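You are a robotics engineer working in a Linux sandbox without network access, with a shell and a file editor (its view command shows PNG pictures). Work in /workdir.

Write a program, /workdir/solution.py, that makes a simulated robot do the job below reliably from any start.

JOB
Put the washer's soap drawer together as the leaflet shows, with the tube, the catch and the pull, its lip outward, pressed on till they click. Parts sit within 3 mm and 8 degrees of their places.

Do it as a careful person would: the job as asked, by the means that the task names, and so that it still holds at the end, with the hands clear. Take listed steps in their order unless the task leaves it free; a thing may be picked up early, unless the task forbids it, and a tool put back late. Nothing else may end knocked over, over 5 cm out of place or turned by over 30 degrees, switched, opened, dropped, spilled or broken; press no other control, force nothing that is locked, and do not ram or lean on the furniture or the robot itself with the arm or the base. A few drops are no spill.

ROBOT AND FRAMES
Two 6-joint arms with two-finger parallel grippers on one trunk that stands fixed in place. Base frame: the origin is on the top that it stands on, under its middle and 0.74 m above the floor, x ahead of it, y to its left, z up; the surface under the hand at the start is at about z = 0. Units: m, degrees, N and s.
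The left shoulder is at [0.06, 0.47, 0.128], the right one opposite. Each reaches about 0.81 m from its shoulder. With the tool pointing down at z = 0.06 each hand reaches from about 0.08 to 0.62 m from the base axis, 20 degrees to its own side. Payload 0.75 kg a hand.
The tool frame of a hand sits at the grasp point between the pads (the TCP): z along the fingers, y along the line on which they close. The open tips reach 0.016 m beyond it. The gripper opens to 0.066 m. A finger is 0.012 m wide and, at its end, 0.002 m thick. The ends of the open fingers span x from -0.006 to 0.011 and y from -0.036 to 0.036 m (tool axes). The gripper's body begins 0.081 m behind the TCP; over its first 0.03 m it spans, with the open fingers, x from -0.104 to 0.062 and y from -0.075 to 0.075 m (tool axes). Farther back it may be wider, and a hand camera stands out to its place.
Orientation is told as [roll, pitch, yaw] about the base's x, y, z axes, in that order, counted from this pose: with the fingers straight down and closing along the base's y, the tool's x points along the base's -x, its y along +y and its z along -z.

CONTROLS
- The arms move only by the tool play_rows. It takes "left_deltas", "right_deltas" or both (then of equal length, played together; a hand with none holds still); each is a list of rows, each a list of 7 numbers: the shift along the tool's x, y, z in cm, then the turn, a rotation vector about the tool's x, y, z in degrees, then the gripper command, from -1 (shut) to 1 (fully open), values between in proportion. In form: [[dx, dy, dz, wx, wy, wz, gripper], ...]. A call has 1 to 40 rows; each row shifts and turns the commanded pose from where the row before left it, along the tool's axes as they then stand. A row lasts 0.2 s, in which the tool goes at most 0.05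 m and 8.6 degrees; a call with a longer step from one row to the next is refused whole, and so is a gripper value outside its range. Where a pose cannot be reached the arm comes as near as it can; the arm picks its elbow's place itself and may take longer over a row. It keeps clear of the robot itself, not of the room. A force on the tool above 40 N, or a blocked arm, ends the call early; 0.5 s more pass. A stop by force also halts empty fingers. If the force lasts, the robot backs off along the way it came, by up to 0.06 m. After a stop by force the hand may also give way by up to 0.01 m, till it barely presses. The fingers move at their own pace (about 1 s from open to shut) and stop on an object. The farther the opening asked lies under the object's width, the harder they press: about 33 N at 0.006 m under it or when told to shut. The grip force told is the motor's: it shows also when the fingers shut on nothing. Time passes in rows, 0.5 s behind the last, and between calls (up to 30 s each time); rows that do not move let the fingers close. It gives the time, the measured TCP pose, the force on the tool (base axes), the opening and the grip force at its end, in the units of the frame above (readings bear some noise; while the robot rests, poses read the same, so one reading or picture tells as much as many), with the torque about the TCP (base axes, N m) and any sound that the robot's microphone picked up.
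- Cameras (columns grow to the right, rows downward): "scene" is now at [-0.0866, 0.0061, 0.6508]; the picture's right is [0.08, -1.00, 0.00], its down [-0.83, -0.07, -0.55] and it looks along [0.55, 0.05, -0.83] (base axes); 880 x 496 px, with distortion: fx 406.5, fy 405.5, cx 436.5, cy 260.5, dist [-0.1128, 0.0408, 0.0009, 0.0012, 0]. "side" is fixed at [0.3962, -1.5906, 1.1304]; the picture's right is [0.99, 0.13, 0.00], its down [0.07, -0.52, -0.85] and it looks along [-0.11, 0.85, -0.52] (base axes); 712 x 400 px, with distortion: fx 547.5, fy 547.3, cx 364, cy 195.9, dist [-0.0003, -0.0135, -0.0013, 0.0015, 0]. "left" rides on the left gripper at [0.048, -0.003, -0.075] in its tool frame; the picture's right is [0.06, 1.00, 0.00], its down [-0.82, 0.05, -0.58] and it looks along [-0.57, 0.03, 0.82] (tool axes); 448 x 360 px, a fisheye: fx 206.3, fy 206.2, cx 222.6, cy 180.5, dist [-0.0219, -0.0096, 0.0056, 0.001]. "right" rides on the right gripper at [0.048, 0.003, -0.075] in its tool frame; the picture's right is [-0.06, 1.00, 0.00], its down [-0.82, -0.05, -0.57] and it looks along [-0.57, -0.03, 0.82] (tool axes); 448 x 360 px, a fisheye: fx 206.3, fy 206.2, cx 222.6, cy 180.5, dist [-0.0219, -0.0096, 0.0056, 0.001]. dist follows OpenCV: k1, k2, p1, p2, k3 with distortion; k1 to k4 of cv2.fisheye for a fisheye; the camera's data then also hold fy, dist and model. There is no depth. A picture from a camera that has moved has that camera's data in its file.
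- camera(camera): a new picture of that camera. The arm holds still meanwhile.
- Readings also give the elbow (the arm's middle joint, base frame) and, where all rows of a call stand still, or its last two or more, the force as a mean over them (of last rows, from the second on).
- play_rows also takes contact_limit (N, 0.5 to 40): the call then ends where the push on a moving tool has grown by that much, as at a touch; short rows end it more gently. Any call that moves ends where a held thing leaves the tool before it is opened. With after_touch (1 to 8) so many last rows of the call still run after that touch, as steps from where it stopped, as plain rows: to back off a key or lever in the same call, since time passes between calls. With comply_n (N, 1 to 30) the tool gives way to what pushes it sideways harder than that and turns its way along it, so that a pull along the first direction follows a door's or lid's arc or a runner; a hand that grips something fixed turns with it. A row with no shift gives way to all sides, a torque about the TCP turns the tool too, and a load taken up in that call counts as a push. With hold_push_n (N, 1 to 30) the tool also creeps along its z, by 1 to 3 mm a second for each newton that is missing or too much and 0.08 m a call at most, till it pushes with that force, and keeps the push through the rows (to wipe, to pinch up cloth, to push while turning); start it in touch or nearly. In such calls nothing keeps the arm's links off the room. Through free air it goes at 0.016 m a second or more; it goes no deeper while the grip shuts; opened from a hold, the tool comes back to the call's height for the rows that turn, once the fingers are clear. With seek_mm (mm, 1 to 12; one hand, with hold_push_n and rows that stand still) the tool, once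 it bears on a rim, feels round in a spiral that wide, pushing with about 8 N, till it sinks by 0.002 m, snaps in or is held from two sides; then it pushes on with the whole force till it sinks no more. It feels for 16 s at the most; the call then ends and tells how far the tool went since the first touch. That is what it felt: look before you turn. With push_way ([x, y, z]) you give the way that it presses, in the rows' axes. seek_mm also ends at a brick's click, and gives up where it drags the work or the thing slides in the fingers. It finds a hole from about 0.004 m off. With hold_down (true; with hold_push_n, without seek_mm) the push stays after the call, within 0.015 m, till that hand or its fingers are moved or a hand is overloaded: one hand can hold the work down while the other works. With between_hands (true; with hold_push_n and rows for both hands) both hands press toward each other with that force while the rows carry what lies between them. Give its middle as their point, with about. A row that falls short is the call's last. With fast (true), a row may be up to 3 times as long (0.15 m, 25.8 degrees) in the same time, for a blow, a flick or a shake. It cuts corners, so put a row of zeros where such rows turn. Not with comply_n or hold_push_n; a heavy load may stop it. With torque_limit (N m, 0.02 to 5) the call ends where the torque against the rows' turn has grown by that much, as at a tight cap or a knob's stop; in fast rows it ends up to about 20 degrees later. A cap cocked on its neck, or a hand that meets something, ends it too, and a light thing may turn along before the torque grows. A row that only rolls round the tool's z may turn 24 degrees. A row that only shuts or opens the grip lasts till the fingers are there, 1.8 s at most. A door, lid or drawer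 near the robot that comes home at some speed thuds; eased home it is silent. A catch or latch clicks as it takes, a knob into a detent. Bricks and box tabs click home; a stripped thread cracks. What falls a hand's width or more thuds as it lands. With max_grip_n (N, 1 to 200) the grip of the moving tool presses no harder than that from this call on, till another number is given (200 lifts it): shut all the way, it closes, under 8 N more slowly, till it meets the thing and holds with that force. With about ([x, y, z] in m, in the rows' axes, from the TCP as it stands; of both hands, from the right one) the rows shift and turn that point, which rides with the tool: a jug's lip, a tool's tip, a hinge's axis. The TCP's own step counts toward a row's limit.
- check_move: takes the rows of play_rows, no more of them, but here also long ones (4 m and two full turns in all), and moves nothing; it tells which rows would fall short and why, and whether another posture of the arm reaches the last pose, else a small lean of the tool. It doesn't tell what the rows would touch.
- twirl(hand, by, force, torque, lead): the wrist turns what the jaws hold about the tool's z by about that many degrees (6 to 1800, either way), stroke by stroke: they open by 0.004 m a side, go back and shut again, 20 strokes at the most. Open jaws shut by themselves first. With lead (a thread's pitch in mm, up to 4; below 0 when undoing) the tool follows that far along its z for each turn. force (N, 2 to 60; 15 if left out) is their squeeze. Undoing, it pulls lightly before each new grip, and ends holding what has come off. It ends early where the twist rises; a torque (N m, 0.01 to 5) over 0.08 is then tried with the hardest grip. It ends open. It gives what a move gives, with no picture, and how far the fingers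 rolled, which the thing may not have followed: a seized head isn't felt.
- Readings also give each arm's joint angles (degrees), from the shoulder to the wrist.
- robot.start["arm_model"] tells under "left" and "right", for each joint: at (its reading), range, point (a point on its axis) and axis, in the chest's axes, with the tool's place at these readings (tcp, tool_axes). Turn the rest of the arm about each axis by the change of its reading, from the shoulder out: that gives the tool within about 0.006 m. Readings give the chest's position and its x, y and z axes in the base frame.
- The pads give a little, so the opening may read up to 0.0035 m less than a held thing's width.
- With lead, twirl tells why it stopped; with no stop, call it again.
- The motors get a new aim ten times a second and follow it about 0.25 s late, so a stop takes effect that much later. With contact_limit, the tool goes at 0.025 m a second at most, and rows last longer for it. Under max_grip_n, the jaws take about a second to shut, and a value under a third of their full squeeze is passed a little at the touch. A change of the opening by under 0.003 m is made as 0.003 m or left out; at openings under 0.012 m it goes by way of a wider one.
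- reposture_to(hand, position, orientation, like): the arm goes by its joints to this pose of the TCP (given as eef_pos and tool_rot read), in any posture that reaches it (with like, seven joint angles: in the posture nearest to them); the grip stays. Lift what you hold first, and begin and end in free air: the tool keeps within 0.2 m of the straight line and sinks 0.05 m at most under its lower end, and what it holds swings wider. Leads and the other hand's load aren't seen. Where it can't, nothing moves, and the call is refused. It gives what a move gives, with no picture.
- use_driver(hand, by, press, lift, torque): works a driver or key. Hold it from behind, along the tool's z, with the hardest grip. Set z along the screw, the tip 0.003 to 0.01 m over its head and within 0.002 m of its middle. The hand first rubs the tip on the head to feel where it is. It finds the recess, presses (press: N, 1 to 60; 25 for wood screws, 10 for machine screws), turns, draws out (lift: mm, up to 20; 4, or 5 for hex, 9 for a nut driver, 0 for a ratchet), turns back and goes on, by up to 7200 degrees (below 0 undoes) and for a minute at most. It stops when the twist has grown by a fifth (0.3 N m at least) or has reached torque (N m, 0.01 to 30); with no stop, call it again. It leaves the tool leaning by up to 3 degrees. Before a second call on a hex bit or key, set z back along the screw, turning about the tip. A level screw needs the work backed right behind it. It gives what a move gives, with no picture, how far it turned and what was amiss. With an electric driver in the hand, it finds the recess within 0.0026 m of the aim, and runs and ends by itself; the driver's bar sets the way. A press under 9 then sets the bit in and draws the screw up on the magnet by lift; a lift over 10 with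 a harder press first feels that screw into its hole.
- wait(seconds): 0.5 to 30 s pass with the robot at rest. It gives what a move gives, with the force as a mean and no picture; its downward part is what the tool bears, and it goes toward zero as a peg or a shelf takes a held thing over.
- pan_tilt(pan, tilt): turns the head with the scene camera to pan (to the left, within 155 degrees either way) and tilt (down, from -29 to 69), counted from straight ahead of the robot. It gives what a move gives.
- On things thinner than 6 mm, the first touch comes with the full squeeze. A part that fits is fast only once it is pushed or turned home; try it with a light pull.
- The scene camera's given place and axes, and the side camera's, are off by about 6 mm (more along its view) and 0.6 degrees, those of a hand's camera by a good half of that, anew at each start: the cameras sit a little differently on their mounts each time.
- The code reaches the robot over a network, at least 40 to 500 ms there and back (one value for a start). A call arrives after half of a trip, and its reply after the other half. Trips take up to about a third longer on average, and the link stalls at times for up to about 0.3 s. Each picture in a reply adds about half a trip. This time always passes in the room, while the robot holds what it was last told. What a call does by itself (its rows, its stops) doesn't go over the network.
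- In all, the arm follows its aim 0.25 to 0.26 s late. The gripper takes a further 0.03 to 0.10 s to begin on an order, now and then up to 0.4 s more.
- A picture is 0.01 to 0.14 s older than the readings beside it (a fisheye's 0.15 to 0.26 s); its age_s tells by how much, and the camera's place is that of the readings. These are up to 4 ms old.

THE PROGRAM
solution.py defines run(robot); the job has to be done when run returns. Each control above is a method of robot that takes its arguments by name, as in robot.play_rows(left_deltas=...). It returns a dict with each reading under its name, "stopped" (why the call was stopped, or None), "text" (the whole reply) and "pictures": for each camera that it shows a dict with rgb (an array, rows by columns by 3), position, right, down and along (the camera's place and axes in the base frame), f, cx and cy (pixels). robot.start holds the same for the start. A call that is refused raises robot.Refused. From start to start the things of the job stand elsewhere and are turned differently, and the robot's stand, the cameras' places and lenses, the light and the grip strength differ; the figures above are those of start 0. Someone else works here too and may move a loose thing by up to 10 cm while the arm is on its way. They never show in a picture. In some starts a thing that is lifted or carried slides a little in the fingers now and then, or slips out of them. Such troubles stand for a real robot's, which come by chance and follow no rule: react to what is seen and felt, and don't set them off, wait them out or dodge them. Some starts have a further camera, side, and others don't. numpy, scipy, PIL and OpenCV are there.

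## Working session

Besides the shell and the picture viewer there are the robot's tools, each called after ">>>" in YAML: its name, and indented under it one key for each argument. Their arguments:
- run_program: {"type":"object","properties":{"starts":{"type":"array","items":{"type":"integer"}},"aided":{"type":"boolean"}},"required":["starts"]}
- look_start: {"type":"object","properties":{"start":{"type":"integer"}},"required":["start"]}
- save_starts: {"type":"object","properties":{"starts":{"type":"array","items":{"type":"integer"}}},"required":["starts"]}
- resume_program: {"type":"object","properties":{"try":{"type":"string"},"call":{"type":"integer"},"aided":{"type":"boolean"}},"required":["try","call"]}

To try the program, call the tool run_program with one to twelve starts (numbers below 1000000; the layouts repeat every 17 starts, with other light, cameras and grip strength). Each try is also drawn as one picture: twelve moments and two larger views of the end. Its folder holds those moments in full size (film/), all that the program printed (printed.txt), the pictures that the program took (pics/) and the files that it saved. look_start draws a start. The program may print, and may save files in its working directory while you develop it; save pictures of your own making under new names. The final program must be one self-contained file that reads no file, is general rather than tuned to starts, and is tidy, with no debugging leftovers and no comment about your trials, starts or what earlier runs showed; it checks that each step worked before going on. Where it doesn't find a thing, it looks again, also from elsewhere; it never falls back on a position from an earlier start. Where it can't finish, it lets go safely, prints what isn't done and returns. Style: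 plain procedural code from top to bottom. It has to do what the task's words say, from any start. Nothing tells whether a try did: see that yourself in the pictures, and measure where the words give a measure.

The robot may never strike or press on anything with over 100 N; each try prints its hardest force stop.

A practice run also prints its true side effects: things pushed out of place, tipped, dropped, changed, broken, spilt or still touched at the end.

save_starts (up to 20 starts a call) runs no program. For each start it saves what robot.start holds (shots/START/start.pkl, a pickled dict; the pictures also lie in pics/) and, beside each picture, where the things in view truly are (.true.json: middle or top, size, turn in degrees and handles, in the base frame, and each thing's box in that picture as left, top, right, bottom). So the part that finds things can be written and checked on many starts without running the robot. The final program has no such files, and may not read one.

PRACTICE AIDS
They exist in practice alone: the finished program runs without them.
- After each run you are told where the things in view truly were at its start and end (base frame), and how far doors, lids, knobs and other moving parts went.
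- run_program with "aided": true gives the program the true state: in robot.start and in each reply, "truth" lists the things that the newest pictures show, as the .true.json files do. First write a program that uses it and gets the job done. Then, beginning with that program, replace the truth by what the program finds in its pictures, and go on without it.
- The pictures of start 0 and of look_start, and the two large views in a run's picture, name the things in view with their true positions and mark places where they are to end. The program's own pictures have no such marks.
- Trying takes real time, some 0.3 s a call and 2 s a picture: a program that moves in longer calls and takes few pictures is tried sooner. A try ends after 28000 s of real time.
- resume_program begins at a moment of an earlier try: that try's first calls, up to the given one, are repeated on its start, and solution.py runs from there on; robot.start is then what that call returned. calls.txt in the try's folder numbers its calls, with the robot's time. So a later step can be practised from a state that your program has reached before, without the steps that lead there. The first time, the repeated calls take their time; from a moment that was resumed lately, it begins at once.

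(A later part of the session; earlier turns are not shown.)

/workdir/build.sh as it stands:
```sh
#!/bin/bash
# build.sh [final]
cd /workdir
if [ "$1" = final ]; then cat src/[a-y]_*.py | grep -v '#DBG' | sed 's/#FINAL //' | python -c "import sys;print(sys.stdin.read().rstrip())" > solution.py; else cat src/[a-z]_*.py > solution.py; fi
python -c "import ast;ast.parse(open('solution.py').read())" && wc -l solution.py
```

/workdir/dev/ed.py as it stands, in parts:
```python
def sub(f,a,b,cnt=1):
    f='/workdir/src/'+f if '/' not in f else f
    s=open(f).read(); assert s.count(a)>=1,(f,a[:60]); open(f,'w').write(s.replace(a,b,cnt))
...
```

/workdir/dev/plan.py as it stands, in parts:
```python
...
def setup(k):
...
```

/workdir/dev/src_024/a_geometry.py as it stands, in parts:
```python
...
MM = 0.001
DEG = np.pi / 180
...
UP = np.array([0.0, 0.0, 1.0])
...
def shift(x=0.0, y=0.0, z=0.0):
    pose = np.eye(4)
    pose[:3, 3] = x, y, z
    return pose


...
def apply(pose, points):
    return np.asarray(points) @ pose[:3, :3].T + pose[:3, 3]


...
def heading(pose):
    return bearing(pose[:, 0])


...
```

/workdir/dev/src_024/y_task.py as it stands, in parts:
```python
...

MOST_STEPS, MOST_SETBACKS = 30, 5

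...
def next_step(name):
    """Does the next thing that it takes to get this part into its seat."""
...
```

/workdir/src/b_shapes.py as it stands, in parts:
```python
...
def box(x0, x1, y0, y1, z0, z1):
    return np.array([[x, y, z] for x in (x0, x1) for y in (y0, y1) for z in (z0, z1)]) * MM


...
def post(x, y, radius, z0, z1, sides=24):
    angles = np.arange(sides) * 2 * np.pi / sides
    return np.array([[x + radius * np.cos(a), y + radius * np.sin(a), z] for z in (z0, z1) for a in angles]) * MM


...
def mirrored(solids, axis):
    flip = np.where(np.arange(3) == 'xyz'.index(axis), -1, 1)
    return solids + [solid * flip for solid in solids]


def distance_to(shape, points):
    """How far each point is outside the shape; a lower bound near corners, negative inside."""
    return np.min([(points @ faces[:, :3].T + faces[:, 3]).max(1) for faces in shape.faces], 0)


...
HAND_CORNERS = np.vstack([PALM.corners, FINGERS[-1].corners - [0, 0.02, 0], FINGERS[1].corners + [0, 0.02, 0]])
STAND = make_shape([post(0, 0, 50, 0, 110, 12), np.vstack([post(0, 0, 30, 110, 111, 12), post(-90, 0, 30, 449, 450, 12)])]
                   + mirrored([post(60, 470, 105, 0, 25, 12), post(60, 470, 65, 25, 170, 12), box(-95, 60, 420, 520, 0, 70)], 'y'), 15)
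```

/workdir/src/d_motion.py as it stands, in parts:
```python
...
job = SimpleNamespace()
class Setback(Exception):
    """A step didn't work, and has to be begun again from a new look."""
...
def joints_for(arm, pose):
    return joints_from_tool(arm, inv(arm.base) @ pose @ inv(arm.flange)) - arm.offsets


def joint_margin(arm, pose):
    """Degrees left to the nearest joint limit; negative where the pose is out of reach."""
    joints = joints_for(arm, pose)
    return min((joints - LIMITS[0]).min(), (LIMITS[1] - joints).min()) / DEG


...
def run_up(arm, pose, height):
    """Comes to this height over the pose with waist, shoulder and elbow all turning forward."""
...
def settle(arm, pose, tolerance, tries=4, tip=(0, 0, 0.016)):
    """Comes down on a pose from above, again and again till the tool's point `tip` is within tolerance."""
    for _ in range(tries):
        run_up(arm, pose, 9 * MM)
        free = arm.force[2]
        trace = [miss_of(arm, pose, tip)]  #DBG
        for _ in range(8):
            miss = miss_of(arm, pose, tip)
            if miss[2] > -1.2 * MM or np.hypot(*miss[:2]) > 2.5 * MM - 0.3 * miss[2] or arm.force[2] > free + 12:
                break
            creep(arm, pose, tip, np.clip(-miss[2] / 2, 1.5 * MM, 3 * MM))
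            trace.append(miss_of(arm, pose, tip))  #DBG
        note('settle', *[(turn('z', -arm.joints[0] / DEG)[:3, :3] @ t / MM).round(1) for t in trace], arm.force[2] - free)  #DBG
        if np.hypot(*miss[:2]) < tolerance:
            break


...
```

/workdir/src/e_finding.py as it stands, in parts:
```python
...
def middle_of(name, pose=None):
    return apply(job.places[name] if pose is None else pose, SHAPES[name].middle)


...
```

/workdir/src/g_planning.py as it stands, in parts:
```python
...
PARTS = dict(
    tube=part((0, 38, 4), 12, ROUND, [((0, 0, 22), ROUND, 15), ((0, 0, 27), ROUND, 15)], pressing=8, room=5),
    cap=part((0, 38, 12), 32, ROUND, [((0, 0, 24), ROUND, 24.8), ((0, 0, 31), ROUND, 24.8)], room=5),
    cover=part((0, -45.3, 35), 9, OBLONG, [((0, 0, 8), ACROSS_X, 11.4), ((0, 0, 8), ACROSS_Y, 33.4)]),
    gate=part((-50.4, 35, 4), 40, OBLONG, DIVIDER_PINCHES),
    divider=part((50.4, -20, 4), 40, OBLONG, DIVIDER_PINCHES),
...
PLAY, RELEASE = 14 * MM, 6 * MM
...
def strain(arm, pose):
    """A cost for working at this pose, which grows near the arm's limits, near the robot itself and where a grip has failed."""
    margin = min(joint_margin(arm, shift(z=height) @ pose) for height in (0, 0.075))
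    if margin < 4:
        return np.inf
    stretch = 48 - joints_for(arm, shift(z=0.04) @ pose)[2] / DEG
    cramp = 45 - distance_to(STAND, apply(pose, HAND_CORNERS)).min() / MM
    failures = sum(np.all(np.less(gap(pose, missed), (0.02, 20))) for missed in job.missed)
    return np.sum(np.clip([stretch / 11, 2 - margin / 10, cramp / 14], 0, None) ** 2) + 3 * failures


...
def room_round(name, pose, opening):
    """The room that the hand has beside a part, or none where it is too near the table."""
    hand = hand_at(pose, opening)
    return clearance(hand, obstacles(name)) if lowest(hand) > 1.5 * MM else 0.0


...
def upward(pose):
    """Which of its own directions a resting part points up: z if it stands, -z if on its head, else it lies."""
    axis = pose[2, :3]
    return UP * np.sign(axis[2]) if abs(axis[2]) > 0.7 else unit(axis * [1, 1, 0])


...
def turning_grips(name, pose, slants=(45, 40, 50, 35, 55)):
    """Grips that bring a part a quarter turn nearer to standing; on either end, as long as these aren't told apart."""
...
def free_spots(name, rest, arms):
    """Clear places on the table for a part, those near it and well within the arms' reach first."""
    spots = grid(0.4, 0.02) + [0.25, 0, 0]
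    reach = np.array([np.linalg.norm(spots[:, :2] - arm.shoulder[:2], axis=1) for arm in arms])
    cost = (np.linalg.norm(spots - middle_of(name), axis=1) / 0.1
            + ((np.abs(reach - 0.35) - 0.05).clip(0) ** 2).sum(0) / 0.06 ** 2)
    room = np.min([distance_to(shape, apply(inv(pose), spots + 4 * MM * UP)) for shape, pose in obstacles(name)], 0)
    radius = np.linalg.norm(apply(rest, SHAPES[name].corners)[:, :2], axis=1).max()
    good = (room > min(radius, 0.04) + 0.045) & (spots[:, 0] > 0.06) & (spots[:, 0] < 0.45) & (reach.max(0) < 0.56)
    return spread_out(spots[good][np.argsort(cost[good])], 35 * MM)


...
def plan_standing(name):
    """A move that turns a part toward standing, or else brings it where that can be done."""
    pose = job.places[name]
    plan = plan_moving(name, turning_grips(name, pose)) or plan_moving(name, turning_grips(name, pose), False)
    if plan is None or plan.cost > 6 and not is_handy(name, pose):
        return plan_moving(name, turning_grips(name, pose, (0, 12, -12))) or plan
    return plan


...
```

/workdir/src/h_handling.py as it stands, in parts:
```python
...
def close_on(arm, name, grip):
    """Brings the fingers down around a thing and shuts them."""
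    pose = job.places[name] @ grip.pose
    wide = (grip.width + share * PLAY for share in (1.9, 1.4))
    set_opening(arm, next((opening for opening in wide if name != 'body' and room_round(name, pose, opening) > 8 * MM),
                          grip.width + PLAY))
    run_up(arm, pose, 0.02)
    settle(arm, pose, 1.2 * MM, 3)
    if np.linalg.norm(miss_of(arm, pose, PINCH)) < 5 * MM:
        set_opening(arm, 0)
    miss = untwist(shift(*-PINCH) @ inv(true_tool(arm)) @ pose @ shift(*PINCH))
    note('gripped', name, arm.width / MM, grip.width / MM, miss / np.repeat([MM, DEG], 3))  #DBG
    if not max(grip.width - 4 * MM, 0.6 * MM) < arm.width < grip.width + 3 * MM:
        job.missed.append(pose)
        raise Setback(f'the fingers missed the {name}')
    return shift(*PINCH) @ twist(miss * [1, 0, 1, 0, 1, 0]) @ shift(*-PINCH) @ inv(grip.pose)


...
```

```bash
cd /workdir; cat dev/ed.py; cat dev/plan.py; cat dev/stray.py; cat dev/ev2.py; cat dev/mode_drop0.py; cat dev/lib.py; cat dev/s.sh
```

```text
def sub(f,a,b,cnt=1):
    f='/workdir/src/'+f if '/' not in f else f
    s=open(f).read(); assert s.count(a)>=1,(f,a[:60]); open(f,'w').write(s.replace(a,b,cnt))
def cut(f,a,b,new):
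    f='/workdir/src/'+f if '/' not in f else f
    s=open(f).read(); i=s.index(a); j=s.index(b,i) if b else len(s); open(f,'w').write(s[:i]+new+s[j:])
A,B,C,D,E,F,G,H,I,Y,Z='a_geometry.py b_shapes.py c_vision.py d_motion.py e_finding.py f_calibration.py g_planning.py h_handling.py i_fitting.py y_task.py z_debug.py'.split()
exec(open('/workdir/dev/lib.py').read())
def note(*a): pass
def setup(k):
    st=pickle.load(open(f'/workdir/shots/{k}/start.pkl','rb')); wake_up(SimpleNamespace(start=st))
    T={}
    for f in glob.glob(f'/workdir/shots/{k}/pics/*.true.json'):
        for t in json.load(open(f))['things']: T[t['name']]=t
    for n in TN:
        if TN[n] in T: job.places[n]=true_pose(n,T[TN[n]])
    if 'holder' not in job.places:
        g,d=job.places['gate'],job.places['divider']; job.places['holder']=shift(*((g+d)[:2,3]/2))@turn('z',heading(g))
    for a in job.arms.values(): a.calibrated=True
log=[]
def see_rest(name): job.seen.add(name)
def go_and_look(arm,pose):
    if pose is None: raise Setback('no look')
    log.append(f'look{apply(pose,arm.mount[:3,3])[2]*1000:.0f}')
def sight(*a): pass
def tell_way_round(name):
    if upward(job.places[name])[2]<0: job.places[name]=other_way_round(name,job.places[name])
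    if name in TWO_ENDED:
        look_down_on(name); job.places[name]=other_way_round(name,job.places[name])
    else: log.append('sides'+str([round(l.cost*1000) for s in (1,-1) for l in look_at_side(name,s,*((0.13,12) if name=='pull' else (0.14,35)))]))
    job.known.add(name)
def slide_body(p):
    d,a=gap(job.places['body'],p.end); log.append(f'SLIDE{p.arm.name[0]}({d*100:.0f},{a:.0f})'); move_body(p.end)
def move_part(name,p):
    if p is None: raise Setback('no way')
    log.append(f"{upward(job.places[name])[2]:.0f}>{upward(p.end)[2]:.0f}{p.arm.name[0]}{p.cost:.1f}"); job.places[name]=p.end
def pick(arm,name,grip): arm.n=name; arm.g=grip
def put_in(arm,angle):
    name=arm.n; end=seat_of(name)@turn('z',angle)@arm.g.pose
    log.append(f"{name}:{arm.name[0]}g{arm.g.cost:.0f}s{strain(arm,job.places[name]@arm.g.pose):.0f}/{strain(arm,end):.0f}|"); job.places[name]=seat_of(name)@turn('z',angle); job.fitted.append(name); job.done.add(name); return True
if __name__=='__main__':
  for k in (map(int,sys.argv[1:]) if sys.argv[1:] else range(17)):
    setup(k); log.clear(); t=time.time(); b0=job.places['body']
    try:
        for _ in range(50):
            todo=[n for n in PARTS if n not in job.done]
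            if not todo: break
            next_step(todo[0])
    except Setback as e: log.append(f'FAIL {todo[0]} {e}')
    print(k,f'{time.time()-t:.0f}s',' '.join(log),flush=True)
ON_END, INVERTED = turn('y', 90), turn('x', 180)
FLAT = turn('x', 84.6)
FALLEN = dict(tube=[], cap=[ON_SIDE], cover=[], gate=[FLAT], divider=[FLAT], cup=[ON_SIDE, INVERTED], catch=[ON_END],
              front=[ON_SIDE, ON_END], pull=[ON_SIDE, inv(ON_SIDE), INVERTED, ON_END])
def rests_of(name): return RESTS.get(name, []) + FALLEN[name]
_cm = colour_map
def colour_map(view, colour):
    if colour == 'grey' and colour not in view.maps:
        light = np.log(view.rgb.mean(2) + 10)
        view.maps[colour] = (_cm(view, 'plain') * (0.5 + (np.median(light[view.free > 0]) - light) * KG).clip(0.15, 1)).astype(np.float32)
    return view.maps[colour] if colour == 'grey' else _cm(view, colour)
KG = 0.9
COLOURS.update(tube='grey', divider='grey')

def cube(span, height, step):
    return np.vstack([grid(span, step) + z * UP for z in np.arange(-height, height + MM / 2, step)])

def joint_match(views, name, pose, moves, screens=()):
    return np.mean([outline_match(view, name, pose, moves, screens) for view in views], 0)

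def colour_centre(views, name, target):
    points = target * [1, 1, 0] + 0.034 * UP + cube(0.14, 0.03, 5 * MM)
    alike = [(shape, pose) for shape, pose in obstacles(name) if COLOURS[name] in ('plain', 'grey', 'black') or shape not in (SHAPES['body'], SHAPES['holder'])]
    votes = []
    for view in views:
        free, pixels = without(view, alike, 2).free, project(view, points)
        votes.append(np.where(sample(free, pixels, cv2.INTER_NEAREST), sample(cv2.blur(own_colour(view, name), (9, 9)), pixels), 0.3))
    votes = np.prod(votes, 0)
    best = points[votes.argmax()]
    near = np.linalg.norm(points - best, axis=1) < np.ptp(SHAPES[name].corners, axis=0).max() * 0.8
    return np.average(points[near], axis=0, weights=(votes[near] > 0.4 * votes.max()) + 1e-9)

def postures(name):
    spins = [0] if name in ('tube', 'cap') else range(0, 180, 30)
    return [turn('z', angle) @ turn('y', tilt) @ turn('z', spin) for tilt in range(0, 181, 30)
            for angle in range(0, 360, 360 if tilt % 180 == 0 else 30 if 45 < tilt < 135 else 45) for spin in spins]

def lie_of(views, name):
    screens, still, shape = screens_for(name), np.zeros((1, 3)), SHAPES[name]
    spot, sightings = colour_centre(views, name, middle_of(name)), []
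    starts = [(search(views, name, [shift(*spot[:2]) @ turn('z', angle) @ resting(name, rest) for angle in headings(name, rest)],
                      grid(0.024, 3 * MM), screens, joint_match)[1], (8, 8, 2, 1, 1, 12)) for rest in rests_of(name)]
    supports = [(SHAPES[other], job.places[other]) for other in ('body', 'holder') if other in job.places]
    loose = []
    for place in spread_out(np.array([spot, middle_of(name) * [1, 1, 0] + 0.04 * UP]), 0.012):
        if min(distance_to(s, apply(inv(p), [place]))[0] for s, p in supports) < 0.035:
            aligned = shift(*place) @ turn('z', heading(job.places[name]))
            loose += [search(views, name, [aligned @ posture @ shift(*-shape.middle)], cube(0.016, 0.024, 4 * MM), screens, joint_match) for posture in postures(name)]
    starts += [(pose, (8, 8, 8, 15, 15, 15)) for _, pose in sorted(loose, key=lambda match: -match[0])[:14]]
    for start, doubt in starts:
        pose = fit_shape(views, name, start, doubt, (10, 7, 5), screens=screens, coarse=3)[0]
        pose, found = fit_shape(views, name, pose, np.array(doubt) / 2, (4, 3, 2, 2), screens=screens)
        scores = [match(seen, name, pose, still, screens)[0] for seen in views for match in (outline_match, edge_match)]
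        sunk = min(clearance([(shape, pose)], screens), lowest([(shape, pose)]))
        sightings.append((0.8 * np.mean(scores) + 0.2 * found - max(0, abs(sunk) - 3 * MM) * 20 + 0.04 * (doubt[3] == 1), pose))
    return best_of(sightings)
exec(open('/workdir/dev/lib.py').read()); exec(open('/workdir/dev/stray.py').read())
from multiprocessing import Pool
def note(*a): pass
def headings(name, rest):
    reach = np.linalg.norm(apply(resting(name, rest), SHAPES[name].corners)[:, :2], axis=1).max()
    if name in ('tube', 'cap') and rest is UPRIGHT: return [0]
    return np.arange(0, 180 if rest is UPRIGHT and name != 'pull' else 360, np.clip(0.55 / reach, 6, 30))
def one(a):
    run,name,ns,at=a; t0=time.time()
    views=[load(run,n)[2] for n in ns[:3]]; d=load(run,ns[-1])[0]
    ck=[x for x in calls(run,'hold '+name) if x[0]<ns[0]][-1][0]
    dd=pickle.load(open(f'/workdir/runs/{run}/raw/{ck:04d}.pkl','rb')); arm=dd['arms'][dd['cam']]
    job.places[name]=shift(*at)@rotation_of(true_tool(arm)@arm.hold)
    sc,pose=lie_of(views,name)
    t=d['truth'].get(TN[name]); 
    off=job.places['body'][:3,3]-np.array(d['truth'][TN['body']]['centre']); off[2]=0
    e=(middle_of(name,pose)-off-t['centre'])*1000; tilt=np.arccos(pose[2,2].clip(-1,1))/DEG
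    u=project(views[0],middle_of(name,pose)); 
    ims=[]
    for v in views[:2]:
        u=project(v,middle_of(name,pose)).clip([70,55],[378,305]); ims.append(overlay(v,[(name,pose)],2,(u[0]-70,u[1]-55,u[0]+70,u[1]+55),text=f'{run[9:]} {name} {sc:.2f}'))
    dt=abs(tilt-t['tilt']); dt=min(dt,abs(180-tilt-t['tilt'])) if name in ('tube','catch','cap') else dt
    ok=np.linalg.norm(e)<11 and dt<10
    return ok,f"{run[9:]} {name} {sc:.2f} err {e.round(0)} tilt {tilt:.0f}/{t['tilt']} {time.time()-t0:.0f}s", ims
J=[]
for f in sorted(glob.glob('/workdir/runs/026*/notes.txt')):
    run=f.split('/')[-2]
    for m in re.finditer(r'DROPPED (\w+) (\[[^\]]*\]).*(\[np.*\])',open(f).read()):
        if len(sys.argv)>1 and not re.search(sys.argv[1],run[9:]+' '+m[1]): continue
        J.append((run,m[1],eval(m[2]),eval(m[3])))
bad=[];good=[]
with Pool(2) as p:
    for ok,r,ims in p.imap(one,J):
        if ok: good.append(r.split()[1][:3]+r.split()[2])
        else: print(r,flush=True); bad+=ims
print(len(good),'good',' '.join(good))
if bad: mont(bad[:36],'/workdir/pics/m.png',6,0.9)
_seed = [0]
class Dropped(Exception): pass
_put_in, _lift_clear = put_in, lift_clear
def drop(arm):
    name = arm.load; _D.drop_at = true_tool(arm) @ arm.hold
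    set_opening(arm, arm.width + 4 * MM); arm.load = None
    straight(arm, shift(z=0.06) @ true_tool(arm))
    job.places[name] = _D.drop_at
    raise Dropped()
def put_in(arm, angle):
    name, spec = arm.load, PARTS[arm.load]
    if name in _D.keep: return _put_in(arm, angle)
    def tool_at(height, aside=(0, 0)): return seat_of(name) @ shift(*aside, height) @ turn('z', angle) @ inv(arm.hold)
    if _D.rng.random() < _D.p_lift: drop(arm)
    travel(arm, tool_at(min(spec.entry + 0.055, 0.08)), 2)
    sight_seat(arm, False)
    straight(arm, tool_at(spec.entry + 0.034))
    run_up(arm, tool_at(spec.entry), 0.021)
    if _D.rng.random() < 0.5: run_up(arm, tool_at(spec.entry), 0.012)
    drop(arm)
def tell_way_round(name):
    if upward(job.places[name])[2] < 0: job.places[name] = other_way_round(name, job.places[name])
    job.known.add(name)
_tell = tell_way_round
def run(robot):
    wake_up(robot)
    seed = int(abs(robot.start['left_eef_pos'][0] * 1e4 + robot.start['right_eef_pos'][1] * 1e4))
    _D.rng = np.random.default_rng(seed); _D.keep = [(), ('tube', 'front')][seed % 2]; _D.p_lift = 0.4
    look_round(); calibrate()
    for name in PARTS:
        if name == 'cap' and not _D.keep or name == 'pull' and not _D.keep: _D.p_lift = 1
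        else: _D.p_lift = 0.4
        try:
            for _ in range(12):
                if name in job.fitted: job.done.add(name); break
                next_step(name)
        except Dropped:
            arm = nearest_arm(middle_of(name)); arm.grip = 1.0
            target = middle_of(name) * [1, 1, 0] + 0.025 * UP
            job.strayed.add(name); at = job.places.pop(name); ns = []
            for swing, tilt in ((0, 0), (-80, 15), (80, 15), (0, 30)):
                try: go_and_look(arm, best_look(arm, target, 0.18, bearing(target - arm.shoulder) + swing, tilt, 45)); ns.append(_D.n)
                except Setback as e: note('nolook', e)
            note('DROPPED', name, ns, (inv(job.places['body']) @ at)[:3, 3] / MM, truth(name), list(at[:3, 3].round(4)))
        except Setback as e:
            note('SETBACK', e); free_hands(); look_round()
import glob,pickle,json,sys,time
for _f in sorted(glob.glob('/workdir/src/[a-y]_*.py')): exec(compile(open(_f).read(),_f,'exec'))
sys.path.insert(0,'/workdir/dev'); from mont import mont
np.set_printoptions(precision=2,suppress=True,linewidth=200)
TN=dict(body='soap drawer body',tube='siphon tube',cap='siphon cap',cover='softener cover',gate='liquid gate',divider='soak divider',cup='bleach cup',catch='release catch',front='drawer front',pull='drawer pull',holder='divider holder',leaflet='soap drawer leaflet')
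def true_pose(n,t):
    T=shift(*t['centre'])@turn('z',t['yaw']+90*(n=='tube'))@(turn('x',90) if t['tilt']>45 else np.eye(4))@shift(*-SHAPES[n].middle)
    return T
def overlay(view,items,sc=2,crop=None,gam=0.7,text='',kind='all'):
    im=cv2.resize((255*(view.lens['rgb'][:,:,::-1]/255.)**gam).astype(np.uint8),None,fx=sc,fy=sc,interpolation=cv2.INTER_CUBIC)
    cs,_=cv2.findContours(cv2.resize(view.free,None,fx=sc,fy=sc,interpolation=cv2.INTER_NEAREST),cv2.RETR_LIST,cv2.CHAIN_APPROX_NONE); cv2.drawContours(im,cs,-1,(0,200,200),1)
    for sh,T in items:
        sh=SHAPES[sh] if isinstance(sh,str) else sh
        e=seen_edges(view,sh,T,'rim' if sh is SHAPES['body'] and kind=='all' else kind)
        for u,s_ in zip(e.pixel[e.free],e.contour[e.free]): cv2.circle(im,tuple(((u+.5)*sc*16-8).astype(int)),12,(0,0,255) if s_ else (255,0,255),-1,cv2.LINE_AA,4)
    if crop: im=im[int(crop[1]*sc):int(crop[3]*sc),int(crop[0]*sc):int(crop[2]*sc)]
    if view.lens['model']=='fisheye': im=im[::-1,::-1].copy()
    cv2.putText(im,text,(3,14),0,0.5,(0,255,255),1); return im
def note(*a): print(*[round(float(v),2) if isinstance(v,(float,np.floating)) else v for v in a])
def show(*a): pass
import re
def load(run,n):
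    d=pickle.load(open(f'/workdir/runs/{run}/raw/{n:04d}.pkl','rb')); job.arms,job.places,job.fitted=d['arms'],d['places'],d['fitted']
    for k,v in d.get('job',{}).items(): setattr(job,k,v)
    if d['cam']=='scene': return d,None,make_view(d['pic'],picture_pose(d['pic']))
    arm=job.arms[d['cam']]; t=true_tool(arm); return d,arm,without(make_view(d['pic'],t@arm.mount),fingers_at(t,arm.width),2)
def calls(run,pat): return [(int(m[1]),m[2]) for m in re.finditer(r'\[(\d+) \d+s\] shown \d+ ('+pat+'.*)',open(f'/workdir/runs/{run}/notes.txt').read())]
def rect(view,T,hx,hy,s=10):
    x,y=np.meshgrid(np.arange(-hx,hx,1/s),np.arange(hy,-hy,-1/s))
    return sample(view.lens['rgb'].astype(np.float32),project(view,apply(T,np.dstack([x,y,0*x])*MM)),cv2.INTER_CUBIC)
def bgr(im,g=0.6): return (255*(im[:,:,::-1].clip(0,255)/255.)**g).astype(np.uint8).copy()
def truly_reversed(*a): return None
def verdict(*a): pass
def truth(*a): return ''
def checkpoint(*a): pass
def final_report(): pass
def resumed(r): return False
#!/bin/bash
# s.sh pattern runs... : grep notes
p=$1; shift
for r in "$@"; do echo "== $r"; grep -hE "$p" $r/notes.txt | sed 's/  */ /g; s/\[ /[/g; s/ body \[.*//' | cut -c1-${W:-170}; done
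```

```bash
cd /workdir; cp -r src dev/src_026; cat > /tmp/e.py <<'EOF'
exec(open('/workdir/dev/ed.py').read())
sub(B,"mirrored([post(60, 470, 105, 0, 25, 12), post(60, 470, 65, 25, 170, 12), box(-95, 60, 420, 520, 0, 70)], 'y'), 15)",
      "mirrored([post(60, 470, 117, 0, 37, 12), post(60, 470, 77, 37, 182, 12), box(-107, 60, 408, 532, 0, 82)], 'y'), 15)")
sub(G,"""    if margin < 4:
        return np.inf
    stretch = 48 - joints_for(arm, shift(z=0.04) @ pose)[2] / DEG
    cramp = 45 - distance_to(STAND, apply(pose, HAND_CORNERS)).min() / MM
""","""    cramp = 42 - distance_to(STAND, apply(pose, HAND_CORNERS)).min() / MM
    if margin < 4 or cramp > 26:
        return np.inf
    stretch = 48 - joints_for(arm, shift(z=0.04) @ pose)[2] / DEG
""")
sub(G,"cramp / 14]","cramp / 12]")
sub(H,"""    run_up(arm, pose, 0.02)
    settle(arm, pose, 1.2 * MM, 3)
""","""    job.missed.append(pose)
    run_up(arm, pose, 0.02)
    settle(arm, pose, 1.2 * MM, 3)
""")
sub(H,"""        job.missed.append(pose)
        raise Setback(f'the fingers missed the {name}')
""","""        raise Setback(f'the fingers missed the {name}')
    job.missed.pop()
""")
sub(D,"arm.force[2] > free + 12:","arm.force[2] > free + 8:")
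sub(Y,"MOST_STEPS, MOST_SETBACKS = 30, 5","MOST_STEPS, MOST_SETBACKS = 30, 7")
EOF
python /tmp/e.py; grep -h "settle" runs/024*/notes.txt runs/026*/notes.txt | awk '{print $NF}' | python -c "
import sys,numpy as np
v=np.array([float(x) for x in sys.stdin if x.strip().replace('.','').replace('-','').isdigit()]); print(len(v),np.percentile(v,[1,10,50,90,97,99,100]))"
(python dev/plan.py 0 1 2 3 4 5 6 7 8 > /tmp/p1.txt & python dev/plan.py 9 10 11 12 13 14 15 16 > /tmp/p2.txt; wait); cat /tmp/p1.txt /tmp/p2.txt | cut -c1-420
```

```text
170 [-1.924 -1.01   0.2    1.7   12.665 13.51  14.3  ]
0 10s SLIDEl(3,15) 0>-1r3.7 look108 -1>0r0.9 0>1r1.0 tube:rg0s0/0| cap:rg0s0/0| cover:lg2s3/0| gate:lg0s0/0| divider:lg0s0/0| SLIDEl(6,15) cup:rg0s0/1| 0>0r0.1 0>-1r1.6 look108 -1>0r2.4 0>1r2.2 catch:rg1s0/0| sides[30, 30] front:lg0s1/0| sides[1, 1] pull:lg0s0/0|
1 9s 0>0l0.4 0>-1l0.9 look108 -1>0l0.9 0>1l1.3 tube:lg0s0/0| cap:rg0s0/0| cover:rg0s0/0| gate:lg0s0/0| divider:lg1s0/0| cup:rg3s0/0| 0>1r3.4 look108 -1>0r1.6 0>1r1.0 catch:rg0s0/0| sides[42, 30] front:lg0s0/0| sides[1, 1] pull:lg0s0/0|
2 15s SLIDEl(7,15) 0>1r3.0 look108 -1>0r1.0 0>1r1.1 tube:rg1s0/0| cap:rg1s0/0| cover:lg2s0/0| gate:lg0s0/0| divider:lg0s0/0| cup:rg0s0/0| SLIDEl(8,0) 0>1r1.1 look108 -1>0r1.8 0>1r1.2 catch:rg0s0/0| sides[30, 30] front:lg0s0/5| sides[1, 1] pull:lg0s0/4|
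3 10s 0>1r2.2 look108 -1>0r1.0 0>1r2.2 tube:rg0s0/0| cap:rg0s0/0| cover:rg0s0/0| SLIDEr(8,15) gate:lg0s0/0| divider:lg0s0/0| cup:rg1s0/0| 0>1r1.0 look108 -1>0r1.6 0>1r1.0 catch:rg0s0/0| sides[30, 30] SLIDEl(7,45) SLIDEl(2,15) front:lg0s0/1| sides[1, 1] 1>1l5.2 pull:rg1s1/0|
4 7s 0>1r2.0 look108 -1>0r1.4 0>1r1.0 tube:rg0s0/0| cap:rg0s0/0| cover:rg0s0/0| gate:lg0s0/0| SLIDEr(8,45) divider:lg0s0/0| cup:rg0s0/0| 0>1r1.3 look108 -1>0r1.7 0>1r1.1 catch:rg0s0/0| sides[30, 30] front:lg1s0/3| sides[1, 1] pull:lg1s2/2|
5 8s 0>-1r1.3 look108 -1>0r1.2 0>1r1.1 tube:rg0s0/2| cap:rg2s0/0| cover:rg0s0/0| gate:rg1s0/0| divider:lg0s0/0| cup:rg1s0/1| SLIDEl(6,45) 0>-1r2.3 look108 -1>0r2.0 0>1r0.9 catch:rg0s0/0| sides[30, 30] front:lg0s4/0| sides[1, 1] pull:lg0s0/0|
6 7s SLIDEl(9,45) 0>-1r1.4 look108 -1>0r0.9 0>1r1.5 tube:rg0s0/0| cap:rg0s0/0| cover:rg0s0/0| gate:lg1s0/0| divider:lg0s0/0| SLIDEl(8,0) cup:rg0s0/0| 0>1r0.9 look108 -1>0r1.7 0>1r1.3 catch:rg0s0/0| sides[30, 30] SLIDEr(9,30) front:lg0s0/0| sides[1, 1] pull:lg0s0/0|
7 6s SLIDEl(8,15) 0>-1r1.5 look108 -1>0r1.1 0>1r1.0 tube:rg0s0/0| cap:rg0s0/0| cover:rg0s0/0| gate:lg0s0/0| divider:lg0s0/0| SLIDEl(3,15) cup:rg0s0/0| 0>0r0.1 0>-1r1.8 look108 -1>0r1.6 0>1r1.0 catch:rg1s0/1| sides[30, 30] front:lg0s0/0| sides[13, 13] pull:lg0s1/0|
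8 6s 0>1r1.0 look108 -1>0r1.5 0>1r1.0 tube:rg0s0/0| cap:rg0s0/0| cover:rg0s0/0| gate:lg0s0/0| divider:lg0s0/0| cup:rg1s0/0| 0>-1r2.0 look108 -1>0r2.3 0>1r1.7 catch:rg0s0/0| sides[30, 30] SLIDEl(2,30) front:lg0s0/0| sides[13, 13] pull:lg1s0/0|
9 10s 0>1r1.4 look108 -1>0r1.2 0>1r1.2 tube:rg0s0/0| cap:rg0s0/0| cover:rg1s0/0| SLIDEr(8,30) gate:lg1s0/0| divider:lg0s0/0| SLIDEl(5,15) cup:rg0s0/0| 0>1r1.8 look108 -1>0r1.8 0>1r0.9 catch:rg0s0/0| sides[30, 48] SLIDEr(6,45) front:lg0s0/0| sides[1, 1] pull:lg0s0/0|
10 5s 0>-1l1.7 look108 -1>0l5.5 FAIL tube no way
11 9s 0>1r1.3 look108 -1>0r1.2 0>1r2.6 tube:rg0s0/0| cap:rg0s0/0| cover:rg0s0/0| gate:lg0s0/0| divider:lg1s0/0| cup:rg1s0/0| SLIDEl(3,45) 0>0r0.1 0>1r1.7 look108 -1>0r1.8 0>1r1.4 catch:rg0s0/0| sides[30, 30] front:lg0s0/4| sides[1, 1] pull:lg0s0/3|
12 11s SLIDEl(5,45) 0>0r0.1 0>-1r1.1 look108 -1>0r1.3 0>1r1.3 tube:rg0s0/0| cap:rg0s0/0| SLIDEl(8,15) cover:rg0s0/0| SLIDEr(6,15) gate:lg0s0/0| divider:lg0s0/0| cup:rg1s1/0| 0>-1r0.9 look108 -1>0r1.6 0>1r1.1 catch:rg0s0/0| sides[30, 30] front:lg0s0/0| sides[1, 1] pull:lg0s0/0|
13 5s 0>-1r1.3 look108 -1>0r1.3 0>1r1.4 tube:rg0s0/0| cap:rg0s0/0| cover:rg0s0/0| gate:lg0s0/0| divider:lg1s0/0| cup:rg0s0/0| FAIL catch no way
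14 6s 0>-1r1.1 look108 -1>0r1.1 0>1r0.9 tube:rg1s0/0| cap:rg1s0/0| SLIDEl(8,15) cover:rg0s0/0| gate:lg0s0/0| divider:lg0s0/0| cup:rg0s0/0| 0>-1r3.8 look108 -1>0r1.9 0>1r1.2 catch:rg1s0/0| sides[30, 30] front:lg0s1/0| sides[13, 1] pull:lg0s0/0|
15 5s 0>-1r1.6 look108 -1>0r1.1 0>1r0.9 tube:rg0s0/0| cap:rg3s1/1| cover:rg0s0/0| gate:lg1s0/0| divider:lg0s0/0| cup:rg0s0/1| 0>1r1.3 look108 -1>0r1.6 0>1r1.1 catch:rg0s0/0| sides[30, 42] SLIDEl(3,45) 1>1l0.9 front:lg0s2/0| sides[1, 1] 1>1l0.1 pull:lg0s0/0|
16 6s 0>-1r1.6 look108 -1>0r1.5 0>1r1.1 tube:rg0s0/0| cap:rg0s0/0| cover:rg0s0/0| SLIDEr(7,0) gate:lg0s0/0| SLIDEr(3,15) divider:lg0s0/0| cup:rg0s0/0| 0>1r1.7 look108 -1>0r1.7 0>1r0.9 catch:rg0s0/0| sides[30, 30] front:lg3s0/1| sides[13, 1] pull:lg1s0/2|
```

```bash
cd /workdir; cat > dev/t.py <<'EOF'
exec(open('/workdir/dev/plan.py').read().split("if __name__")[0])
for k,name in ((10,'tube'),(13,'catch'),(5,'catch')):
    setup(k); 
    try:
        for _ in range(50):
            todo=[n for n in PARTS if n not in job.done]
            if k==5 and todo[0]==name: break
            next_step(todo[0])
    except Setback as e: pass
    pose=job.places[name]; print(k,name,middle_of(name),upward(pose),heading(pose),{n:middle_of(n)[:2].round(2).tolist() for n in job.places if n not in job.fitted})
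    for lab,gs in (('turn',turning_grips(name,pose)),('straight',turning_grips(name,pose,(0,12,-12)))):
        for arm in job.arms.values():
            for g in gs:
                p=pose@g.pose; m=min(joint_margin(arm,shift(z=h)@p) for h in (0,0.075))
                if m>0: print(lab,arm.name,'margin %.0f c %.0f room %.0f'%(m,distance_to(STAND,apply(p,HAND_CORNERS)).min()/MM,room_round(name,p,g.width+PLAY)/MM),'strain %.1f'%strain(arm,p),p[:3,2])
EOF
python dev/t.py
```

```text
10 tube [0.13 0.   0.01] [0. 1. 0.] -10.000000000000004 {'body': [0.29, -0.03], 'tube': [0.13, 0.0], 'cap': [0.36, -0.19], 'cover': [0.23, -0.31], 'gate': [0.3, 0.23], 'divider': [0.35, 0.22], 'cup': [0.12, -0.1], 'catch': [0.12, -0.21], 'front': [0.09, 0.22], 'pull': [0.24, 0.4], 'holder': [0.33, 0.23], 'leaflet': [0.55, -0.03]}
straight left margin 35 c 5 room 4 strain inf [-0. -0. -1.]
straight left margin 7 c 5 room 4 strain inf [-0. -0. -1.]
straight left margin 27 c 12 room 4 strain inf [ 0.04  0.2  -0.98]
straight left margin 4 c 8 room 4 strain inf [ 0.04  0.2  -0.98]
straight left margin 35 c 4 room 4 strain inf [-0.04 -0.2  -0.98]
straight left margin 11 c 6 room 6 strain inf [-0.04 -0.2  -0.98]
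straight right margin 35 c 5 room 4 strain inf [-0. -0. -1.]
straight right margin 34 c 8 room 4 strain inf [ 0.04  0.2  -0.98]
straight right margin 26 c 6 room 6 strain inf [-0.04 -0.2  -0.98]
13 catch [ 0.09 -0.06  0.01] [0. 1. 0.] -89.0 {'body': [0.26, 0.0], 'catch': [0.09, -0.06], 'front': [0.19, 0.25], 'pull': [0.33, 0.39], 'holder': [0.35, 0.19], 'leaflet': [0.58, -0.01]}
turn left margin 18 c -40 room -45 strain inf [ 0.71  0.01 -0.71]
turn left margin 19 c -41 room -47 strain inf [ 0.64  0.01 -0.77]
turn left margin 16 c -41 room -48 strain inf [ 0.77  0.01 -0.64]
turn left margin 21 c -39 room -41 strain inf [ 0.57  0.01 -0.82]
turn left margin 14 c -40 room -45 strain inf [ 0.82  0.01 -0.57]
turn left margin 15 c 41 room -6 strain 0.3 [-0.71 -0.01 -0.71]
turn left margin 16 c 45 room -25 strain 0.2 [-0.64 -0.01 -0.77]
turn left margin 13 c 45 room -2 strain 0.6 [-0.77 -0.01 -0.64]
turn left margin 18 c 45 room -24 strain 0.0 [-0.57 -0.01 -0.82]
turn left margin 10 c 45 room -8 strain 1.1 [-0.82 -0.01 -0.57]
turn right margin 37 c -40 room -45 strain inf [ 0.71  0.01 -0.71]
turn right margin 38 c -41 room -47 strain inf [ 0.64  0.01 -0.77]
turn right margin 35 c -41 room -48 strain inf [ 0.77  0.01 -0.64]
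turn right margin 40 c -39 room -41 strain inf [ 0.57  0.01 -0.82]
turn right margin 32 c -40 room -45 strain inf [ 0.82  0.01 -0.57]
turn right margin 33 c 41 room -6 strain 0.0 [-0.71 -0.01 -0.71]
turn right margin 35 c 45 room -25 strain 0.0 [-0.64 -0.01 -0.77]
turn right margin 30 c 45 room -2 strain 0.0 [-0.77 -0.01 -0.64]
turn right margin 37 c 45 room -24 strain 0.0 [-0.57 -0.01 -0.82]
turn right margin 27 c 45 room -8 strain 0.0 [-0.82 -0.01 -0.57]
straight left margin 26 c -7 room -7 strain inf [-0. -0. -1.]
straight left margin 26 c 2 room 2 strain inf [-0. -0. -1.]
straight left margin 25 c -10 room -16 strain inf [ 0.21  0.   -0.98]
straight left margin 25 c -5 room -7 strain inf [ 0.21  0.   -0.98]
straight left margin 25 c 5 room 5 strain inf [-0.21 -0.   -0.98]
straight left margin 25 c 14 room 11 strain inf [-0.21 -0.   -0.98]
straight left margin 26 c 2 room 2 strain inf [-0. -0. -1.]
straight left margin 26 c -7 room -7 strain inf [-0. -0. -1.]
straight left margin 25 c 14 room 11 strain inf [-0.21 -0.   -0.98]
straight left margin 25 c 5 room 5 strain inf [-0.21 -0.   -0.98]
straight left margin 25 c -5 room -7 strain inf [ 0.21  0.   -0.98]
straight left margin 25 c -10 room -16 strain inf [ 0.21  0.   -0.98]
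straight right margin 45 c -7 room -7 strain inf [-0. -0. -1.]
straight right margin 45 c 2 room 2 strain inf [-0. -0. -1.]
straight right margin 45 c -10 room -16 strain inf [ 0.21  0.   -0.98]
straight right margin 45 c -5 room -7 strain inf [ 0.21  0.   -0.98]
straight right margin 44 c 5 room 5 strain inf [-0.21 -0.   -0.98]
straight right margin 44 c 14 room 11 strain inf [-0.21 -0.   -0.98]
straight right margin 45 c 2 room 2 strain inf [-0. -0. -1.]
straight right margin 45 c -7 room -7 strain inf [-0. -0. -1.]
straight right margin 44 c 14 room 11 strain inf [-0.21 -0.   -0.98]
straight right margin 44 c 5 room 5 strain inf [-0.21 -0.   -0.98]
straight right margin 45 c -5 room -7 strain inf [ 0.21  0.   -0.98]
straight right margin 45 c -10 room -16 strain inf [ 0.21  0.   -0.98]
5 catch [ 0.04 -0.29  0.01] [0. 1. 0.] -68.0 {'body': [0.15, -0.04], 'catch': [0.04, -0.29], 'front': [0.06, 0.15], 'pull': [0.24, 0.28], 'leaflet': [0.5, 0.07], 'holder': [0.31, 0.04]}
turn right margin 15 c 6 room 6 strain inf [ 0.66  0.26 -0.71]
turn right margin 17 c 2 room 2 strain inf [ 0.6   0.24 -0.77]
turn right margin 10 c 0 room 0 strain inf [ 0.71  0.29 -0.64]
turn right margin 16 c 7 room 7 strain inf [ 0.53  0.21 -0.82]
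turn right margin 6 c -5 room -4 strain inf [ 0.76  0.31 -0.57]
turn right margin 10 c 37 room 29 strain 1.2 [-0.66 -0.26 -0.71]
turn right margin 29 c 33 room 28 strain 0.5 [-0.6  -0.24 -0.77]
turn right margin 7 c 40 room 30 strain 1.6 [-0.71 -0.29 -0.64]
turn right margin 28 c 31 room 28 strain 0.9 [-0.53 -0.21 -0.82]
turn right margin 5 c 37 room 30 strain 2.3 [-0.76 -0.31 -0.57]
straight right margin 17 c 27 room 22 strain 1.6 [-0. -0. -1.]
straight right margin 18 c 28 room 22 strain 1.4 [-0. -0. -1.]
straight right margin 16 c 24 room 20 strain 2.4 [ 0.19  0.08 -0.98]
straight right margin 16 c 24 room 20 strain 2.4 [ 0.19  0.08 -0.98]
straight right margin 20 c 28 room 23 strain 1.4 [-0.19 -0.08 -0.98]
straight right margin 20 c 31 room 23 strain 0.8 [-0.19 -0.08 -0.98]
straight right margin 18 c 28 room 22 strain 1.4 [-0. -0. -1.]
straight right margin 17 c 27 room 22 strain 1.6 [-0. -0. -1.]
straight right margin 20 c 31 room 23 strain 0.8 [-0.19 -0.08 -0.98]
straight right margin 20 c 28 room 23 strain 1.4 [-0.19 -0.08 -0.98]
straight right margin 16 c 24 room 20 strain 2.4 [ 0.19  0.08 -0.98]
straight right margin 16 c 24 room 20 strain 2.4 [ 0.19  0.08 -0.98]
```

```bash
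cd /workdir; cat > /tmp/e.py <<'EOF'
exec(open('/workdir/dev/ed.py').read())
sub(G,"cramp > 26","cramp > 31")
sub(G,"turning_grips(name, pose, (0, 12, -12))","turning_grips(name, pose, (0, 12, -12, 24, -24))")
sub(G,"""            + ((np.abs(reach - 0.35) - 0.05).clip(0) ** 2).sum(0) / 0.06 ** 2)
""","""            + ((np.abs(reach - 0.35) - 0.05).clip(0) ** 2).sum(0) / 0.06 ** 2
            + (0.12 - distance_to(STAND, spots + 0.02 * UP)).clip(0) / 0.015)
""")
EOF
python /tmp/e.py; 
(python dev/plan.py 0 1 2 3 4 5 6 7 8 > /tmp/p1.txt & python dev/plan.py 9 10 11 12 13 14 15 16 > /tmp/p2.txt; wait); cat /tmp/p1.txt /tmp/p2.txt | sed 's/ look108//g; s/sides[^]]*\] //g; s/[a-z]*:[lr]g[01]s[01]\/[01]|/./g'| cut -c1-420; ./build.sh
```

```text
0 9s SLIDEl(3,15) 0>-1r3.7 -1>0r0.9 0>1r1.0 . . cover:lg2s3/0| . . SLIDEl(6,15) . 0>0r0.1 0>-1r1.6 -1>0r2.4 0>1r2.2 . . .
1 7s 0>0l0.4 0>-1l0.9 -1>0l0.9 0>1l1.3 . . . . . cup:rg3s0/0| 0>1r3.4 -1>0r1.6 0>1r1.0 . . .
2 10s SLIDEl(7,15) 0>1r3.0 -1>0r1.0 0>1r1.1 . . cover:lg2s0/0| . . . SLIDEl(8,0) 0>1r1.1 -1>0r1.8 0>1r1.2 . front:lg0s0/5| pull:lg0s0/4|
3 7s 0>1r2.2 -1>0r1.0 0>1r1.3 . . . SLIDEr(8,15) . . . 0>1r1.0 -1>0r1.6 0>1r1.0 . SLIDEl(7,45) SLIDEl(2,15) . pull:rg0s5/0|
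4 6s 0>1r2.0 -1>0r1.4 0>1r1.0 . . . . SLIDEr(8,45) . . 0>1r1.3 -1>0r1.7 0>1r1.1 . front:lg1s0/3| pull:lg1s2/2|
5 10s 0>-1r1.3 -1>0r1.2 0>1r1.1 tube:rg0s0/2| cap:rg2s0/0| . . . . SLIDEl(6,45) 0>-1r2.3 -1>0r2.0 0>1r0.9 . front:lg0s4/0| .
6 10s SLIDEl(9,45) 0>-1r1.4 -1>0r0.9 0>1r1.5 . . . . . SLIDEl(8,0) . 0>1r0.9 -1>0r1.7 0>1r1.3 . SLIDEr(9,30) . .
7 9s SLIDEl(8,15) 0>-1r1.5 -1>0r1.1 0>1r1.0 . . . . . SLIDEl(3,15) . 0>0r0.1 0>-1r1.8 -1>0r1.6 0>1r1.0 . . .
8 5s 0>1r1.0 -1>0r1.5 0>1r1.0 . . . . . . 0>-1r2.0 -1>0r2.3 0>1r1.7 . SLIDEl(2,30) . .
9 9s 0>1r1.4 -1>0r1.2 0>1r1.2 . . . SLIDEr(8,30) . . SLIDEl(5,15) . 0>1r1.8 -1>0r1.8 0>1r0.9 . SLIDEr(6,45) . .
10 11s 0>-1l2.2 -1>0l1.2 0>0l0.2 0>1l2.6 . . . . SLIDEr(9,0) . SLIDEl(5,45) . SLIDEl(5,15) 0>0r0.1 0>1r1.7 -1>0r1.7 0>1r1.1 . front:lg0s0/4| 1>1l0.0 pull:lg0s2/4|
11 8s 0>1r1.3 -1>0r1.2 0>1r2.6 . . . . . . SLIDEl(3,45) 0>0r0.1 0>1r1.7 -1>0r1.8 0>1r1.4 . front:lg0s0/4| pull:lg0s0/3|
12 7s SLIDEl(5,45) 0>0r0.1 0>-1r1.1 -1>0r1.3 0>1r1.3 . . SLIDEl(8,15) . SLIDEr(6,15) . . . 0>-1r0.9 -1>0r1.6 0>1r1.1 . . .
13 6s 0>-1r1.3 -1>0r1.4 0>1r1.2 . . . . . . 0>0l6.2 0>1l1.1 -1>0l1.9 0>1l1.1 . . .
14 7s 0>-1r1.1 -1>0r1.1 0>1r0.9 . . SLIDEl(8,15) . . . . 0>-1r3.8 -1>0r1.9 0>1r1.2 . . .
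15 7s 0>-1r1.6 -1>0r1.1 0>1r0.9 . cap:rg3s1/1| . . . . 0>1r1.3 -1>0r1.6 0>1r1.1 . SLIDEl(3,45) 1>1l0.9 . 1>1l0.1 .
16 9s 0>-1r1.6 -1>0r1.5 0>1r1.1 . . . SLIDEr(7,0) . SLIDEr(3,15) . . 0>1r1.7 -1>0r1.7 0>1r0.9 . front:lg3s0/1| pull:lg1s0/2|
1898 solution.py
```

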